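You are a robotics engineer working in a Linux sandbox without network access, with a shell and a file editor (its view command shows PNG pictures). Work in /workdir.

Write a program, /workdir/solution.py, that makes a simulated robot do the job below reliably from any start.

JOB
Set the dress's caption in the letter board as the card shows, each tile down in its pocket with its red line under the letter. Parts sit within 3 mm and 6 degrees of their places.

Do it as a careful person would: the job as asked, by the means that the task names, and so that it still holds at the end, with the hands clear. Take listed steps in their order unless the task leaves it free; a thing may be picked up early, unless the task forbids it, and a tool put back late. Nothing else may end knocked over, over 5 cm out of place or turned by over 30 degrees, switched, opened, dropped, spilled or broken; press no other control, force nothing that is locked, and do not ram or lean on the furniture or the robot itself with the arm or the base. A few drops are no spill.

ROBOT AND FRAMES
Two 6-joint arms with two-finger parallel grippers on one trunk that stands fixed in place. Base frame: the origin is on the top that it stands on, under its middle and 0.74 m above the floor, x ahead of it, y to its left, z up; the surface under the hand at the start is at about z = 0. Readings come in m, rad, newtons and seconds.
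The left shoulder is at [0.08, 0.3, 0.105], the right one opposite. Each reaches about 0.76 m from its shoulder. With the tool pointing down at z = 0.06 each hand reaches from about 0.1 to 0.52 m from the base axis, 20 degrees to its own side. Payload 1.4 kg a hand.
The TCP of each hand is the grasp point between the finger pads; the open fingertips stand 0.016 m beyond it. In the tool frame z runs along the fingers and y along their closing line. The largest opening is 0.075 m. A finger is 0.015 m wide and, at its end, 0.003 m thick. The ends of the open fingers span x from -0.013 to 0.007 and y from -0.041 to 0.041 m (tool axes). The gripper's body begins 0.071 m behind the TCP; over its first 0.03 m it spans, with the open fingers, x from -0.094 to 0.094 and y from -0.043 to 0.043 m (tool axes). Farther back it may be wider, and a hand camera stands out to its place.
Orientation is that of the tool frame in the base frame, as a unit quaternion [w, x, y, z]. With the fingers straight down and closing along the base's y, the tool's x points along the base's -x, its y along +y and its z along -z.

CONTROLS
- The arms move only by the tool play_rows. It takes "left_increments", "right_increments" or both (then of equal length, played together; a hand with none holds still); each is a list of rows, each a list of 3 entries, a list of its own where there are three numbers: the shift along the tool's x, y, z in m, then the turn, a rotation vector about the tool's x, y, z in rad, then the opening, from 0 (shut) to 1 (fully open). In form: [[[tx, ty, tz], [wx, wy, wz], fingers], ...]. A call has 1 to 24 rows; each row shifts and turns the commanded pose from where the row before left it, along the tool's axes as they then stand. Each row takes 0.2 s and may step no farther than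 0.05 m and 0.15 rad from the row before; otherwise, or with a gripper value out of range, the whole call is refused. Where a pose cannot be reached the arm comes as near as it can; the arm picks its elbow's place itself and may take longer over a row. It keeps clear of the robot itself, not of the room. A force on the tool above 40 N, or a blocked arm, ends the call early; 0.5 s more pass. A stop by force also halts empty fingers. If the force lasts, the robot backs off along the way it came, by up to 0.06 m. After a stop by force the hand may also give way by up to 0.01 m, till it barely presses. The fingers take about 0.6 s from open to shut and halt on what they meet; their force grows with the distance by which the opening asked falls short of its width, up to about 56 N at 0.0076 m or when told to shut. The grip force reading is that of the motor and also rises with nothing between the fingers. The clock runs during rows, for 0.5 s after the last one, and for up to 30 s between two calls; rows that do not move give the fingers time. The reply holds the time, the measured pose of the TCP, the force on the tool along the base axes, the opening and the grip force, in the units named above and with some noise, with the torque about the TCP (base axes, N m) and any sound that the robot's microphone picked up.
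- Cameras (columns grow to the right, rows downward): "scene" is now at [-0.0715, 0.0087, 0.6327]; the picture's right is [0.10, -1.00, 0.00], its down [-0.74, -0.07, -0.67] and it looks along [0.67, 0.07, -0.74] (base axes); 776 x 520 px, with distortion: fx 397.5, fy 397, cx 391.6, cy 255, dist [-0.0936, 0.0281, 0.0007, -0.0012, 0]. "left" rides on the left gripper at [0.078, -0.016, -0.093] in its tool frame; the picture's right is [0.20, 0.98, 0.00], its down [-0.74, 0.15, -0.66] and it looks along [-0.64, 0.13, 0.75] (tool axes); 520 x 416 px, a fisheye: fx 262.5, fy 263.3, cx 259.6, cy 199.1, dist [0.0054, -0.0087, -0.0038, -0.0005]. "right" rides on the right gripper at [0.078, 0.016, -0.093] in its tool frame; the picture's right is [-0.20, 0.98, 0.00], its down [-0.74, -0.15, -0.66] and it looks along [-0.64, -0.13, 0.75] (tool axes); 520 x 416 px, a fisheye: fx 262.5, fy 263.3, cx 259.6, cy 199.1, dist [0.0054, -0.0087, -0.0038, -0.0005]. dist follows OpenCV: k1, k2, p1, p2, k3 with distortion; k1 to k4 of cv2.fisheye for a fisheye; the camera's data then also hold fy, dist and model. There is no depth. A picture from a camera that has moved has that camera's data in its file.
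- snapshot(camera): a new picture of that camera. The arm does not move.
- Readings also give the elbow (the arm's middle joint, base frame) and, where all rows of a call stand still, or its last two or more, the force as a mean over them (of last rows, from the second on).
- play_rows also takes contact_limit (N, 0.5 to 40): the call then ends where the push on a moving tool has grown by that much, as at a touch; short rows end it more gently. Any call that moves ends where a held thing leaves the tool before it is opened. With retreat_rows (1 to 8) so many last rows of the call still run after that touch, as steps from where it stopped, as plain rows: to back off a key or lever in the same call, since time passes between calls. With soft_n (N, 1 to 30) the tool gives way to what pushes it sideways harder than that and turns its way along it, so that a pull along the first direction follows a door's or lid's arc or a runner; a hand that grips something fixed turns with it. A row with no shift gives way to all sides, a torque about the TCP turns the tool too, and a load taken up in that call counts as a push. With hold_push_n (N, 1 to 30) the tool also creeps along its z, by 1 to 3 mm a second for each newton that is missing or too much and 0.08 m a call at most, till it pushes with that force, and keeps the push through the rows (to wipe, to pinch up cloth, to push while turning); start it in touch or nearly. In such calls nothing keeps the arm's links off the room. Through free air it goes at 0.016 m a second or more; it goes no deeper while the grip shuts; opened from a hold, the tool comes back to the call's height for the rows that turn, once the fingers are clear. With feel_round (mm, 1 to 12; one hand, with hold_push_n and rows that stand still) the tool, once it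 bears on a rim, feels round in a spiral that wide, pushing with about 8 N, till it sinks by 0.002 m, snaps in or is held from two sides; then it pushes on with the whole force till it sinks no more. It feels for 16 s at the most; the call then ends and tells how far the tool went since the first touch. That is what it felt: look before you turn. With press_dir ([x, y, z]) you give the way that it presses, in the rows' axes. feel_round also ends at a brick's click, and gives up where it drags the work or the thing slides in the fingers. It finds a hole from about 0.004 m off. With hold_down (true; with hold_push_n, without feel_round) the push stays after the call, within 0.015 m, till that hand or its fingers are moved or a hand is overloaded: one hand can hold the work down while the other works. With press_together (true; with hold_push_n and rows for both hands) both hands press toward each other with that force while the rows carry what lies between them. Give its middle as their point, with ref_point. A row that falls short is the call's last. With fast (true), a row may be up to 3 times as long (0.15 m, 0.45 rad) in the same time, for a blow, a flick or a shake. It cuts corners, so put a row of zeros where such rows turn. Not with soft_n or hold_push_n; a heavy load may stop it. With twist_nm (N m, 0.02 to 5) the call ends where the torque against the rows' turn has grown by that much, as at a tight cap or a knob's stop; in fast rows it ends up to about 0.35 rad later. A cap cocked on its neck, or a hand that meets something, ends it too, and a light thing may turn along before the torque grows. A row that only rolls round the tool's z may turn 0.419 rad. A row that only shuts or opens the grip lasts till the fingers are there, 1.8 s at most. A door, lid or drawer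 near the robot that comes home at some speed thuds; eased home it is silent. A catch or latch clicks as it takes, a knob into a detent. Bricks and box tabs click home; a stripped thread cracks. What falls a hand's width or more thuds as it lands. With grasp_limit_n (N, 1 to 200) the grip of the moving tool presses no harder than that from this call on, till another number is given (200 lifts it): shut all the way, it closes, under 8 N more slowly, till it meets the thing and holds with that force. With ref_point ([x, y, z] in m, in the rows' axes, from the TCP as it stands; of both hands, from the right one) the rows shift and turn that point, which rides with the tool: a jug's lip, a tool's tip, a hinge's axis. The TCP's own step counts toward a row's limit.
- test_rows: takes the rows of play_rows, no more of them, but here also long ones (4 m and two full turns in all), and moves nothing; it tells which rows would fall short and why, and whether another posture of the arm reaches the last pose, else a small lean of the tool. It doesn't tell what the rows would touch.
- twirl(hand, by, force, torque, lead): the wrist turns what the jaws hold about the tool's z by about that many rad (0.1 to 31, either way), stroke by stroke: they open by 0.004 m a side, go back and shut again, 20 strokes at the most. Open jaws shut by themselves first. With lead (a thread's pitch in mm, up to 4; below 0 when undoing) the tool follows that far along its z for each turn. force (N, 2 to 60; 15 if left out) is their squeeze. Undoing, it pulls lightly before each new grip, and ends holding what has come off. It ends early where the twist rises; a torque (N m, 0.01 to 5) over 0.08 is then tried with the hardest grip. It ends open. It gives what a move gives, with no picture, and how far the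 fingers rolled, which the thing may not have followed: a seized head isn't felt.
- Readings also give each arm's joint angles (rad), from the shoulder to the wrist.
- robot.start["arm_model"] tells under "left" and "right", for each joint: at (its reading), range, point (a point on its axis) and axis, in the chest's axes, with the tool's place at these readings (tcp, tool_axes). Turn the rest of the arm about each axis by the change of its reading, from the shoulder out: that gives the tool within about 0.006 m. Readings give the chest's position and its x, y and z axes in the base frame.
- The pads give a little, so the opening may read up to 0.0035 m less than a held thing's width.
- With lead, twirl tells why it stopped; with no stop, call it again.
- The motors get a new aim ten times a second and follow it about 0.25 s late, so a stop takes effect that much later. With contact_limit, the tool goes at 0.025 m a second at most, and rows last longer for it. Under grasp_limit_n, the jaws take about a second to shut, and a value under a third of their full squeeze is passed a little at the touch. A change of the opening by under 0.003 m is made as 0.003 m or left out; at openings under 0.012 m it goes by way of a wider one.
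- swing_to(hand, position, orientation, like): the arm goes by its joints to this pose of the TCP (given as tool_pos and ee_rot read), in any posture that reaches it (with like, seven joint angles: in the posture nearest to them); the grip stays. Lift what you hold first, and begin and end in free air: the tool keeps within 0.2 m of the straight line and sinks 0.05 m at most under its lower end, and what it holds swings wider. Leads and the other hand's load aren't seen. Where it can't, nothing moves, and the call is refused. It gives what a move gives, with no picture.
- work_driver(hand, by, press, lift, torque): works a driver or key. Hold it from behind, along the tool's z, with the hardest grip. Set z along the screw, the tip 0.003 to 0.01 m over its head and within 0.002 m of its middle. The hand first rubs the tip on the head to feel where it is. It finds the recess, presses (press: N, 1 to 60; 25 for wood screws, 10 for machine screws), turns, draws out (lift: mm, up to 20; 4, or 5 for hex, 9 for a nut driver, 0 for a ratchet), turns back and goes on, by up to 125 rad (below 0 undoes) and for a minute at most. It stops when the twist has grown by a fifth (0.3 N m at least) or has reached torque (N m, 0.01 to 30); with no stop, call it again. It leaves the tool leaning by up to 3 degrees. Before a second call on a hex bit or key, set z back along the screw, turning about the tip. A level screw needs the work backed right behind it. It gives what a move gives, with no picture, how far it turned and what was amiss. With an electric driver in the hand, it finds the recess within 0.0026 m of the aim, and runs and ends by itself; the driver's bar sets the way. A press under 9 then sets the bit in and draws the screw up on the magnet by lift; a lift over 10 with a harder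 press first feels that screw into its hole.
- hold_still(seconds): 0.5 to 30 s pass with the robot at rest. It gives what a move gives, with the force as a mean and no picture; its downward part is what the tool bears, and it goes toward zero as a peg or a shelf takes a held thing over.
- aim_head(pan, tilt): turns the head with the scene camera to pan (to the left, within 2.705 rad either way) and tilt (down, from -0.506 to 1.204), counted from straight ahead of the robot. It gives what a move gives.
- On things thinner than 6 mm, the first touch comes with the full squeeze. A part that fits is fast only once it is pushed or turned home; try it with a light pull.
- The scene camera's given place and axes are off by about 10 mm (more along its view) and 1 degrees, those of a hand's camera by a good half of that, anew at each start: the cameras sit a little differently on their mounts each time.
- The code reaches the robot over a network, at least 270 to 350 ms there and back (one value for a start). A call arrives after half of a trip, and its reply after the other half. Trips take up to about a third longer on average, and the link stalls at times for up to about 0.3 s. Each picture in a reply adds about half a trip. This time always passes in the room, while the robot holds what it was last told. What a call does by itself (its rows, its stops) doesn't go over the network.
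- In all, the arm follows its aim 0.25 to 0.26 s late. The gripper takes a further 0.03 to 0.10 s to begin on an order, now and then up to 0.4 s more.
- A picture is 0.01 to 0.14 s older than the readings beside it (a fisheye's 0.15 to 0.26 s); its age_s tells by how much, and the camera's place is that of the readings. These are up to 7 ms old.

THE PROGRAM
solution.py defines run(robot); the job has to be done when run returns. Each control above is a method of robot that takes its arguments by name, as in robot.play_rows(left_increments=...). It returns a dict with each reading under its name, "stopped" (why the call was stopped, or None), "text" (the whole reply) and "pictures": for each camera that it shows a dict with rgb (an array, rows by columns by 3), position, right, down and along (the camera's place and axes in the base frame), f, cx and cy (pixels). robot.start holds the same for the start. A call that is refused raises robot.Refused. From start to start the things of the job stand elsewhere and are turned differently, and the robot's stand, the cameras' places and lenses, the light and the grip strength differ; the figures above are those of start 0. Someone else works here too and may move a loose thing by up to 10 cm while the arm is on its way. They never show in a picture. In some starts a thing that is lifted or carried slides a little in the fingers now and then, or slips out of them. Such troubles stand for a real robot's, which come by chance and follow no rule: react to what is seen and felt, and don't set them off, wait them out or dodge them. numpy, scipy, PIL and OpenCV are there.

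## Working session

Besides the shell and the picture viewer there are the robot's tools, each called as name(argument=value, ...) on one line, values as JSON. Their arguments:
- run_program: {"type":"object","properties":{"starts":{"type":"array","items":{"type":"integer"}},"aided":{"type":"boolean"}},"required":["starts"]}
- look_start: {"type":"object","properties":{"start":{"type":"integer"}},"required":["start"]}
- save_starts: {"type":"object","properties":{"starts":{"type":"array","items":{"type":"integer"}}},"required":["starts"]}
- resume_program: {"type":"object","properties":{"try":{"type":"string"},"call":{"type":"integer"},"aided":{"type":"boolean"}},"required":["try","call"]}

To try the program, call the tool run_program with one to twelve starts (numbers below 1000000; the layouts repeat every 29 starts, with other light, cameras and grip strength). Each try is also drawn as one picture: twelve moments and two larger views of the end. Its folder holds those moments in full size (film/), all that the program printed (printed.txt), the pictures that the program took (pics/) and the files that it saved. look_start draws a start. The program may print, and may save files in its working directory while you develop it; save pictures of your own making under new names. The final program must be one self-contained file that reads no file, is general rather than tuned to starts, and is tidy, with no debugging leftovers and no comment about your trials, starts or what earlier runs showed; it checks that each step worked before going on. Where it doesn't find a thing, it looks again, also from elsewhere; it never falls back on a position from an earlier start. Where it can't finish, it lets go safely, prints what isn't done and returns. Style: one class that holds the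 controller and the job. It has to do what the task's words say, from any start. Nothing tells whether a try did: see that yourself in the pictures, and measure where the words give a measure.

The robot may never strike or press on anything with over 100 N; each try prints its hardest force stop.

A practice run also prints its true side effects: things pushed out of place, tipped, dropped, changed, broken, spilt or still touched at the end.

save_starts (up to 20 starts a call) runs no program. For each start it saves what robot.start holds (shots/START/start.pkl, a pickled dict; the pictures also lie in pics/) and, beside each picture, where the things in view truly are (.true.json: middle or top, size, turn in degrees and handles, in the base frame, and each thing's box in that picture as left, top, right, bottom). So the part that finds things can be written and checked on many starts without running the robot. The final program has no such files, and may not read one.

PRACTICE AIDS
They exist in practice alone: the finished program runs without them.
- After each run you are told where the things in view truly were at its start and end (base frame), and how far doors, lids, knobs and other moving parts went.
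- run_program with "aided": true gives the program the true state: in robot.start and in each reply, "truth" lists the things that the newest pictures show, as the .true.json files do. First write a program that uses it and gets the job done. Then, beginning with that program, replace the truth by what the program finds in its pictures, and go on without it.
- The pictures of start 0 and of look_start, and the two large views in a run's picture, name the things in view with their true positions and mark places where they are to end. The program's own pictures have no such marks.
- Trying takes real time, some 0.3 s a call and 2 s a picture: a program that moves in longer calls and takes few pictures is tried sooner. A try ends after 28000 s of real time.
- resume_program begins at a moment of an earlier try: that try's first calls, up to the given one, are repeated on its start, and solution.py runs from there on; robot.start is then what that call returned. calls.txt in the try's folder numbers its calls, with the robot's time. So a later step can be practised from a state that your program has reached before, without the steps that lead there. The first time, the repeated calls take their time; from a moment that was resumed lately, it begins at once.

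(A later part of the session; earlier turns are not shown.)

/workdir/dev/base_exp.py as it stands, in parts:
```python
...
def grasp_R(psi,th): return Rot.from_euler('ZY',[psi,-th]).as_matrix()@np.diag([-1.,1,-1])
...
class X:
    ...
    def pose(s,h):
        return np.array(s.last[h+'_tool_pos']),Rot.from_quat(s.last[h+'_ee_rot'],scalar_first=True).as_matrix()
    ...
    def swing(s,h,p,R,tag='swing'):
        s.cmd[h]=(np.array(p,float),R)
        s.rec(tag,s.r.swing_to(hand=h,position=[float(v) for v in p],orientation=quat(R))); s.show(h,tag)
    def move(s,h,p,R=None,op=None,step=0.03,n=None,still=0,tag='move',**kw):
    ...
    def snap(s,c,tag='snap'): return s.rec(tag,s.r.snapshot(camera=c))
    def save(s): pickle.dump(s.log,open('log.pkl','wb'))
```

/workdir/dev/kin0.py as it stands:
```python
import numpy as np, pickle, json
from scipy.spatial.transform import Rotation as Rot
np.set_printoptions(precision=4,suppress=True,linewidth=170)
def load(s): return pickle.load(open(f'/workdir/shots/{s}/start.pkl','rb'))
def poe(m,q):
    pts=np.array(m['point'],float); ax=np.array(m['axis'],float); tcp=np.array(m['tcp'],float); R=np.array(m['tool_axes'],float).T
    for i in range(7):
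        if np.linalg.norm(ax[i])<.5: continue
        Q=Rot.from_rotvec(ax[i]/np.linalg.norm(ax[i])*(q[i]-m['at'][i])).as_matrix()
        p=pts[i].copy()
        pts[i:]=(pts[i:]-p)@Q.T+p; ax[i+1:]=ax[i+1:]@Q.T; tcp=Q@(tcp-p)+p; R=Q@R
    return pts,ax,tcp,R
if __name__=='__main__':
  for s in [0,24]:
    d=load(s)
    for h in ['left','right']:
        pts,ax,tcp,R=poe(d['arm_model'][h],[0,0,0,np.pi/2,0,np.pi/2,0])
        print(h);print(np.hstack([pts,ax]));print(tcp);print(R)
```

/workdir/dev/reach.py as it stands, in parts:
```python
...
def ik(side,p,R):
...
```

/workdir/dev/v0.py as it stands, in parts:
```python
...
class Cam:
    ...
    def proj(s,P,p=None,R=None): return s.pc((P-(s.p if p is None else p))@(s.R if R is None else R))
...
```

View /workdir/dev/out/a.png

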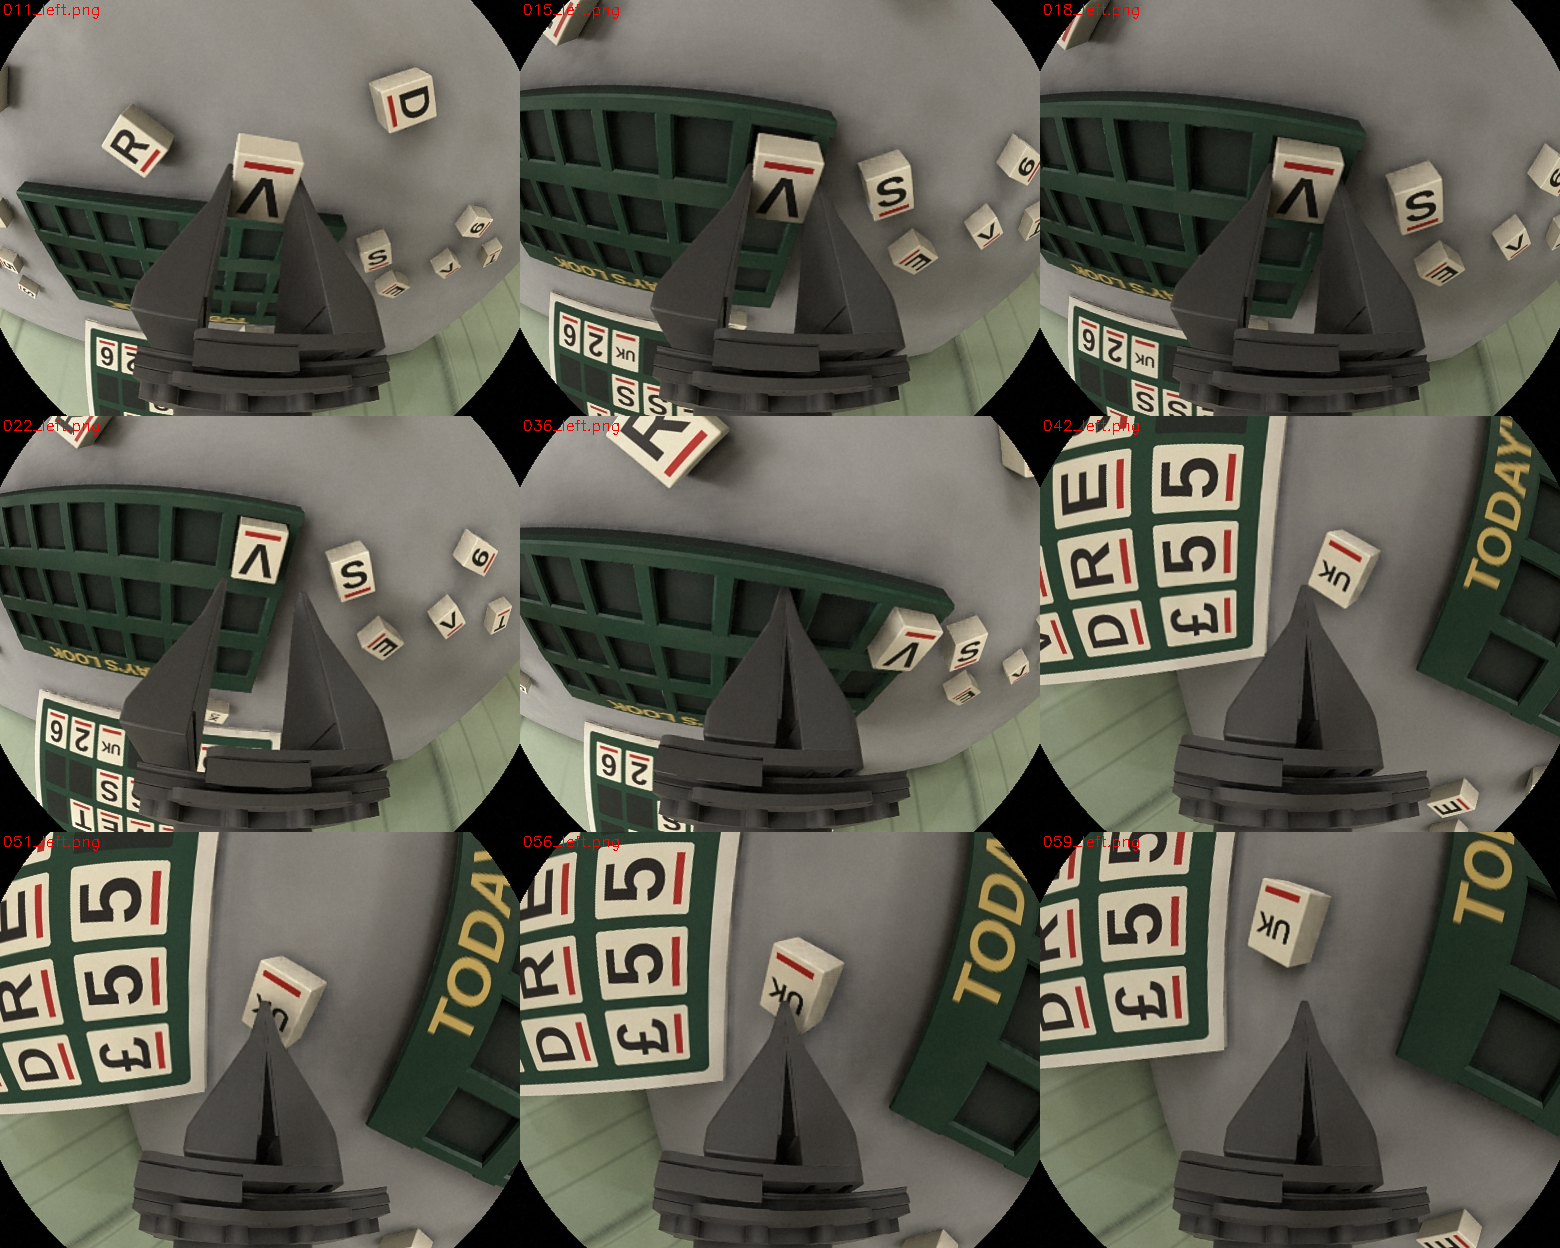

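```bash
cd /workdir/dev; python3 - <<'E'
from reach import *
for p,psi,th in [([0.30,0.0,0.25],0,0),([0.3,0.05,0.25],-np.pi/2,0),([0.3,0.05,0.25],np.pi/3,0),([0.6,0.33,0.12],0,1.1),([0.6,0.33,0.02],0,1.1),([0.22,0.1,0.33],0.,1.2),([0.22,0.1,0.33],-1.57,1.0)]:
    print(p,ik(1,np.array(p),grasp_R(psi,th)))
for p,psi,th in [([0.33,-0.17,0.33],np.pi/2,0.85),([0.33,-0.14,0.30],np.pi/2,0.85)]:
    print(p,ik(-1,np.array(p),grasp_R(psi,th)))
E
cd ..; cat dev/base_exp.py > solution.py; cat >> solution.py <<'E'
def run(robot):
    x=X(robot); h='left'
    def tr(*near):
        for t in x.last.get('truth',[]):
            if t['name']=='letter board' or any(np.hypot(t['centre'][0]-a,t['centre'][1]-b)<.05 for a,b in near): print('   truth',t['name'],t['centre'],t['yaw'],t['tilt'])
    try:
        x.swing(h,[0.33,0.05,0.22],grasp_R(0,0))
        x.swing('right',[0.33,-0.12,0.30],grasp_R(np.pi/2,0.85)); x.move('right',x.cmd['right'][0],still=2); x.snap('right')
        x.move(h,x.cmd[h][0],op=0,still=3); x.snap('right')
        x.move(h,[0.33,0.05,0.22],grasp_R(-np.pi/2,0),op=.45,still=3); x.snap('right')
        x.move(h,x.cmd[h][0],op=1,still=3); x.snap('right')
        x.swing('right',[0.35,-0.3,0.15],grasp_R(0,0))
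        x.swing(h,[0.409,0.042,0.08],grasp_R(0,0))
        x.move(h,[0.409,0.042,0.08],op=0,still=3)
        x.move(h,[0.409,0.042,0.033],still=2)
        for i in range(4):
            x.move(h,x.cmd[h][0]+[-0.02,0,-0.001],step=.004,still=3); print(x.last['left_mean force']); x.snap(h); tr()
        x.move(h,x.pose(h)[0]+[0.005,0,0])
        x.move(h,x.cmd[h][0]+[0,0,0.06])
        x.swing(h,[0.68,0.38,0.12],grasp_R(0.13,1.1))
        for z in (0.07,0.06,0.05,0.04,0.03,0.02):
            x.move(h,[0.68,0.38,z],step=.005,still=3); p,R=x.pose(h); print('cam',p+R@[.078,-.016,-.093])
        x.snap(h); x.snap('scene')
        x.move(h,[0.68,0.38,0.1])
    finally: x.save()
E
```

```text
[0.3, 0.0, 0.25] (None, np.float64(-0.03420338116569088))
[0.3, 0.05, 0.25] (None, np.float64(-0.010743203483113306))
[0.3, 0.05, 0.25] (array([-0.6801,  0.4346,  0.7598,  1.9471,  0.    , -1.7273]), np.float64(0.017320083719027546))
[0.6, 0.33, 0.12] (array([ 0.0727,  0.3458,  1.8093, -0.1124, -0.0648,  0.033 ]), np.float64(0.15080383233629302))
[0.6, 0.33, 0.02] (array([ 0.0727,  0.5366,  1.9802, -0.4741, -0.0648,  0.033 ]), np.float64(0.18324298227857622))
[0.22, 0.1, 0.33] (array([-1.4664, -0.1866,  1.4171,  1.6493,  1.1863, -1.2894]), np.float64(0.08678679109976467))
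[0.22, 0.1, 0.33] (array([-0.4829, -0.3005,  1.4262,  1.3891, -0.8405,  0.7995]), np.float64(0.08809284706306891))
[0.33, -0.17, 0.33] (array([ 0.1256,  0.2791,  0.6951,  2.0257,  0.8411, -1.3817]), np.float64(0.013289219368682992))
[0.33, -0.14, 0.3] (array([ 0.2331,  0.1297,  1.0562,  1.6986,  0.8197, -1.2255]), np.float64(0.04235990920965271))
```

run_program(starts=[0], aided=true)

```text
start 0: the program crashed; ended at 0 s after 1 calls; force stops 0; side effects: none; picture: runs/008_start0/film.png
truly, at the start (base frame, m): letter board middle [0.48, 0.0, 0.01], turned -90.0 degrees; letter tile middle [0.317, 0.064, 0.01], turned -92.0 degrees; letter tile middle [0.467, -0.334, 0.01], turned 106.0 degrees; letter tile middle [0.428, -0.226, 0.01], turned 10.0 degrees; letter tile middle [0.442, 0.334, 0.01], turned 153.0 degrees; letter tile middle [0.445, -0.398, 0.01], turned -42.0 degrees; letter tile middle [0.422, 0.428, 0.01], turned -55.0 degrees; letter tile middle [0.27, 0.154, 0.01], turned 35.0 degrees; letter tile middle [0.327, -0.011, 0.01], turned 143.0 degrees; letter tile middle [0.483, 0.266, 0.01], turned -24.0 degrees; letter tile middle [0.418, 0.202, 0.01], turned 124.0 degrees; letter tile middle [0.615, -0.286, 0.01], turned -35.0 degrees; letter tile middle [0.576, -0.375, 0.01], turned -124.0 degrees; letter tile middle [0.536, -0.278, 0.01], turned -11.0 degrees; letter tile middle [0.261, -0.254, 0.01], turned -78.0 degrees; letter tile middle [0.644, 0.111, 0.01], turned -12.0 degrees
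truly, at the end (base frame, m): letter board middle [0.48, 0.0, 0.01], turned -90.0 degrees; letter tile middle [0.317, 0.064, 0.01], turned -92.0 degrees; letter tile middle [0.467, -0.334, 0.01], turned 106.0 degrees; letter tile middle [0.428, -0.226, 0.01], turned 10.0 degrees; letter tile middle [0.442, 0.334, 0.01], turned 153.0 degrees; letter tile middle [0.445, -0.398, 0.01], turned -42.0 degrees; letter tile middle [0.422, 0.428, 0.01], turned -55.0 degrees; letter tile middle [0.27, 0.154, 0.01], turned 35.0 degrees; letter tile middle [0.327, -0.011, 0.01], turned 143.0 degrees; letter tile middle [0.483, 0.266, 0.01], turned -24.0 degrees; letter tile middle [0.418, 0.202, 0.01], turned 124.0 degrees; letter tile middle [0.615, -0.286, 0.01], turned -35.0 degrees; letter tile middle [0.576, -0.375, 0.01], turned -124.0 degrees; letter tile middle [0.536, -0.278, 0.01], turned -11.0 degrees; letter tile middle [0.261, -0.254, 0.01], turned -78.0 degrees; letter tile middle [0.644, 0.111, 0.01], turned -12.0 degrees
Traceback (most recent call last):
  File "solution.py", line 40, in run
    x.swing(h,[0.33,0.05,0.22],grasp_R(0,0))
    ~~~~~~~^^^^^^^^^^^^^^^^^^^^^^^^^^^^^^^^^
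  File "solution.py", line 18, in swing
    s.rec(tag,s.r.swing_to(hand=h,position=[float(v) for v in p],orientation=quat(R))); s.show(h,tag)
              ~~~~~~~~~~~~^^^^^^^^^^^^^^^^^^^^^^^^^^^^^^^^^^^^^^^^^^^^^^^^^^^^^^^^^^^
Refused: it found no way there; nothing moved
```

```bash
cd /workdir/dev; python3 - <<'E'
from reach import *
for p,psi,th in [([0.27,0.08,0.12],0,0),([0.27,0.08,0.12],-np.pi/2,0),([0.68,0.38,0.12],.13,1.1),([0.68,0.38,0.02],.13,1.1),([0.409,0.042,0.08],0,0.1)]:
    print(p,ik(1,np.array(p),grasp_R(psi,th)))
for p,psi,th in [([0.27,-0.04,0.19],np.pi/2,0.85),([0.35,-0.3,0.12],0,0)]:
    print(p,ik(-1,np.array(p),grasp_R(psi,th)))
E
cd ..; sed -i 's/\[0.33,0.05,0.22\]/[0.27,0.08,0.12]/g; s/\[0.33,-0.12,0.30\]/[0.27,-0.06,0.19]/; s/\[0.35,-0.3,0.15\]/[0.35,-0.3,0.12]/; s/x.swing(h,\[0.409,0.042,0.08\],grasp_R(0,0))/x.swing(h,[0.409,0.042,0.08],grasp_R(0,0.1))/' solution.py
```

```text
[0.27, 0.08, 0.12] (array([-0.7138,  0.244 ,  1.5704,  1.3271,  0.    , -0.7138]), np.float64(0.10997293522149704))
[0.27, 0.08, 0.12] (array([-0.8988,  0.2492,  1.564 ,  1.3285,  0.    ,  0.672 ]), np.float64(0.10895551302166473))
[0.68, 0.38, 0.12] (array([ 0.1279,  0.664 ,  1.3251,  0.0525,  0.0019, -0.001 ]), np.float64(0.07407364838118857))
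[0.68, 0.38, 0.02] (array([ 0.1279,  0.8003,  1.5095, -0.2682,  0.0019, -0.001 ]), np.float64(0.10046528403724264))
[0.409, 0.042, 0.08] (array([-0.6012,  0.7451,  0.9683,  1.3456,  0.0565, -0.5988]), np.float64(0.033816600584662626))
[0.27, -0.04, 0.19] (array([ 0.6633, -0.1774,  1.8749,  0.8327,  0.6335, -0.7013]), np.float64(0.1629527097842467))
[0.35, -0.3, 0.12] (array([0.    , 0.2361, 1.5803, 1.3252, 0.    , 0.    ]), np.float64(0.11154984909787818))
```

run_program(starts=[0], aided=true)

```text
start 0: the program crashed; ended at 33 s after 22 calls; force stops 0; side effects: cb tile00 is still touched; picture: runs/009_start0/film.png
truly, at the start (base frame, m): letter board middle [0.48, 0.0, 0.01], turned -90.0 degrees; letter tile middle [0.317, 0.064, 0.01], turned -92.0 degrees; letter tile middle [0.467, -0.334, 0.01], turned 106.0 degrees; letter tile middle [0.428, -0.226, 0.01], turned 10.0 degrees; letter tile middle [0.442, 0.334, 0.01], turned 153.0 degrees; letter tile middle [0.445, -0.398, 0.01], turned -42.0 degrees; letter tile middle [0.422, 0.428, 0.01], turned -55.0 degrees; letter tile middle [0.27, 0.154, 0.01], turned 35.0 degrees; letter tile middle [0.327, -0.011, 0.01], turned 143.0 degrees; letter tile middle [0.483, 0.266, 0.01], turned -24.0 degrees; letter tile middle [0.418, 0.202, 0.01], turned 124.0 degrees; letter tile middle [0.615, -0.286, 0.01], turned -35.0 degrees; letter tile middle [0.576, -0.375, 0.01], turned -124.0 degrees; letter tile middle [0.536, -0.278, 0.01], turned -11.0 degrees; letter tile middle [0.261, -0.254, 0.01], turned -78.0 degrees; letter tile middle [0.644, 0.111, 0.01], turned -12.0 degrees
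truly, at the end (base frame, m): letter board middle [0.47, -0.001, 0.01], turned -87.0 degrees; letter tile middle [0.313, 0.065, 0.01], turned -95.0 degrees; letter tile middle [0.467, -0.334, 0.01], turned 106.0 degrees; letter tile middle [0.428, -0.226, 0.01], turned 10.0 degrees; letter tile middle [0.442, 0.334, 0.01], turned 153.0 degrees; letter tile middle [0.445, -0.398, 0.01], turned -42.0 degrees; letter tile middle [0.422, 0.428, 0.01], turned -55.0 degrees; letter tile middle [0.27, 0.154, 0.01], turned 35.0 degrees; letter tile middle [0.327, -0.011, 0.01], turned 143.0 degrees; letter tile middle [0.483, 0.266, 0.01], turned -24.0 degrees; letter tile middle [0.418, 0.202, 0.01], turned 124.0 degrees; letter tile middle [0.615, -0.286, 0.01], turned -35.0 degrees; letter tile middle [0.576, -0.375, 0.01], turned -124.0 degrees; letter tile middle [0.536, -0.278, 0.01], turned -11.0 degrees; letter tile middle [0.261, -0.254, 0.01], turned -78.0 degrees; letter tile middle [0.644, 0.111, 0.01], turned -12.0 degrees
[4.9, -2.6, -0.4] w 0.075 0.1 None []
swing t 2.8 p [ 0.2719 -0.0598  0.1904] err mm [1.9 0.2 0.4] deg [ 0.37 -0.01 -0.18] F [3.3, 2.0, 2.1] w 0.075 0.1 None []
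move t 4.3 p [ 0.2712 -0.0596  0.1904] err mm [1.2 0.4 0.4] deg [ 0.33  0.11 -0.04] F [0.5, 0.6, 0.3] w 0.075 0.0 None []
move t 6.9 p [0.2695 0.0798 0.1193] err mm [-0.5 -0.2 -0.7] deg [-0.11  0.   -0.11] F [-0.8, 0.7, -0.3] w 0.0 43.0 None []
move t 10.1 p [0.2696 0.0807 0.1201] err mm [-0.4  0.7  0.1] deg [-0.17 -0.17 38.2 ] F [-0.9, 1.4, -0.3] w 0.034 0.0 None []
move t 12.6 p [0.2698 0.0805 0.1201] err mm [-0.2  0.5  0.1] deg [-0.17 -0.17 37.9 ] F [1.2, 0.6, 0.7] w 0.0747 0.1 None []
swing t 14.7 p [ 0.3489 -0.3004  0.1198] err mm [-1.1 -0.4 -0.2] deg [ 0.   -0.23  0.  ] F [-5.1, -0.4, -1.9] w 0.075 0.0 None []
swing t 16.1 p [0.4098 0.0418 0.0816] err mm [ 0.8 -0.2  1.6] deg [-0.1  -0.12 -0.23] F [-7.5, 5.2, -2.4] w 0.0747 0.0 None []
move t 18.1 p [0.4084 0.042  0.0801] err mm [-0.6  0.   0.1] deg [-0.01  0.11  0.11] F [0.4, -0.9, -0.1] w 0.0 42.4 None []
move t 19.9 p [0.4098 0.0407 0.035 ] err mm [ 0.8 -1.3  2. ] deg [-0.23 -0.12 -0.01] F [0.4, -0.5, 0.4] w 0.0 42.1 None []
move t 22.6 p [0.3938 0.0431 0.0301] err mm [ 4.8  1.1 -1.9] deg [-0.35 -0.46  0.21] F [3.2, -1.3, 1.3] w 0.0 41.6 None []
[4.47, -2.17, 0.37]
   truth letter board [0.48, 0.0, 0.01] -90.0 0
move t 25.7 p [0.3892 0.0416 0.0319] err mm [20.2 -0.4  0.9] deg [-0.61 -3.79  0.77] F [3.9, -0.5, -0.3] w 0.0 42.5 None []
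[4.99, -0.7, 0.48]
   truth letter board [0.479, 0.0, 0.01] -90.0 0
move t 28.9 p [0.3793 0.0365 0.0355] err mm [30.3 -5.5  5.5] deg [-1.67 -6.22  1.29] F [5.8, -0.8, -0.7] w 0.0 42.0 None []
[7.61, -2.38, 1.01]
   truth letter board [0.472, -0.001, 0.01] -88.0 0
move t 32.0 p [0.3343 0.0431 0.0284] err mm [ 5.3  1.1 -0.6] deg [ 0.34 -0.46  0.13] F [1.5, -0.6, -1.0] w 0.0 42.1 None []
[2.52, -1.69, -0.1]
   truth letter board [0.47, -0.001, 0.01] -87.0 0
Traceback (most recent call last):
  File "solution.py", line 51, in run
    x.move(h,x.pose(h)[0]+[0.005,0,0])
             ~~~~~~^^^
  File "solution.py", line 12, in pose
    return np.array(s.last[h+'_tool_pos']),Rot.from_quat(s.last[h+'_ee_rot'],scalar_first=True).as_matrix()
                    ~~~~~~^^^^^^^^^^^^^^^
KeyError: 'left_tool_pos'
```

```bash
cd /workdir; cat > dev/hv.py <<'E'
from v0 import *
log=pickle.load(open('/workdir/runs/009_start0/log.pkl','rb'))
ims=[]
for i,(t,c,r) in enumerate(log):
    if i and 'right' in r.get('pictures',{}):
        cam=Cam(r['pictures']['right']); q=log[i-1][2]; p=np.array(q['left_tool_pos']); R=Rot.from_quat(q['left_ee_rot'],scalar_first=True).as_matrix()
        w=q['left_gripper_width']; print(w,(cam.p-p)@R)
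        gx,gz=np.meshgrid(np.arange(-.13,.12,.0005),np.arange(-.22,.04,.0005))
        uv=cam.proj(np.stack([gx,gx*0-w/2,gz],-1)@R.T+p).astype(np.float32)
        im=(255*(cv2.remap(cam.rgb,uv[...,0],uv[...,1],cv2.INTER_CUBIC)/255.)**.55).astype(np.uint8)[...,::-1].copy()
        for x in np.arange(-.12,.12,.02):
            for z in np.arange(-.2,.04,.02): cv2.circle(im,(int((x+.13)/.0005+.5),int((z+.22)/.0005+.5)),2 if abs(x)+abs(z)<1e-6 else 1,(0,0,255),-1)
        ims.append(im)
cv2.imwrite('out/a.png',np.hstack(ims[:2]+[(255*(cv2.resize(cam.rgb[...,::-1],(650,520))/255.)**.55).astype(np.uint8)]))
E
cd dev; python3 hv.py
```

```text
0.075 [ 0.0153 -0.2588 -0.0735]
0.0 [ 0.0146 -0.2603 -0.0732]
0.034 [-0.196  -0.1732 -0.0725]
0.0747 [-0.1966 -0.1722 -0.0726]
```

View /workdir/dev/out/a.png

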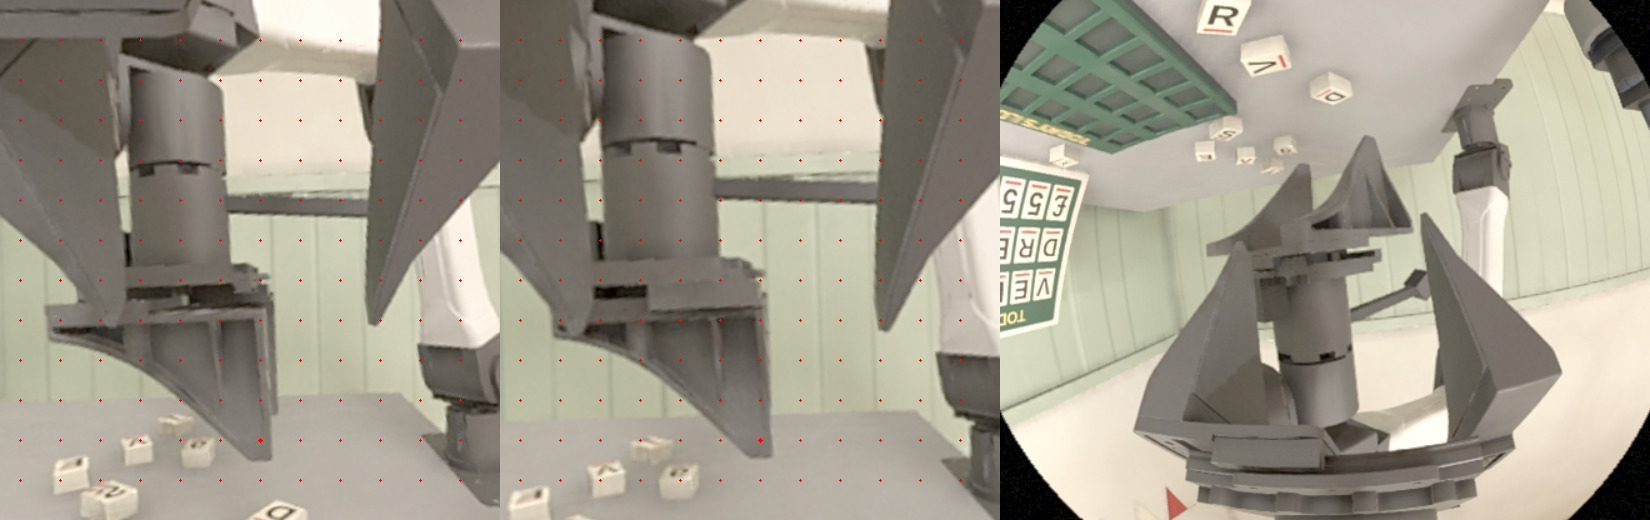

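```bash
cd /workdir/dev; cat > t1.py <<'E'
from v0 import *
from kin0 import load
cols=[]
for s,c in [(2,'left'),(4,'right'),(12,'right'),(13,'left'),(21,'left'),(23,'right')]:
    rgb=load(s)['pictures'][c]['rgb']; a=cv2.GaussianBlur(rgb.astype(np.float32),(0,0),.7)
    w=np.median(a[20:200,150:370].reshape(-1,3),0); a=a/w*w.mean(); a=a[90:260,130:400]
    L=a.mean(-1); y=((a[...,0]+a[...,1])/2-a[...,2])/(L+20); r=(a[...,0]-a[...,1])/(L+20)
    g=lambda m:np.repeat(np.clip(m,0,255).astype(np.uint8)[...,None],3,2)
    cols.append(np.vstack([rgb[90:260,130:400,::-1],g(y*900+60),g(r*300+60)]))
top=np.hstack(cols); cols=[]
for s,(x,y) in [(23,(330,220)),(12,(200,180)),(21,(170,160)),(13,(380,160)),(27,(280,150)),(3,(240,120))]:
    rgb=load(s)['pictures']['scene']['rgb']; a=cv2.GaussianBlur(rgb.astype(np.float32),(0,0),.5)
    w=np.median(a[280:400,280:500].reshape(-1,3),0); a=(a/w*w.mean())[y:y+85,x:x+135]
    L=a.mean(-1); r=(a[...,0]-a[...,1])/(L+20);yy=((a[...,0]+a[...,1])/2-a[...,2])/(L+20)
    cols.append(cv2.resize(np.vstack([rgb[y:y+85,x:x+135,::-1],g(yy*900+60),g(r*600+60)]),None,fx=2,fy=2,interpolation=cv2.INTER_CUBIC))
cv2.imwrite('out/a.png',np.vstack([top,np.hstack(cols)]))
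E
python3 t1.py
```

```text
(no output)
```

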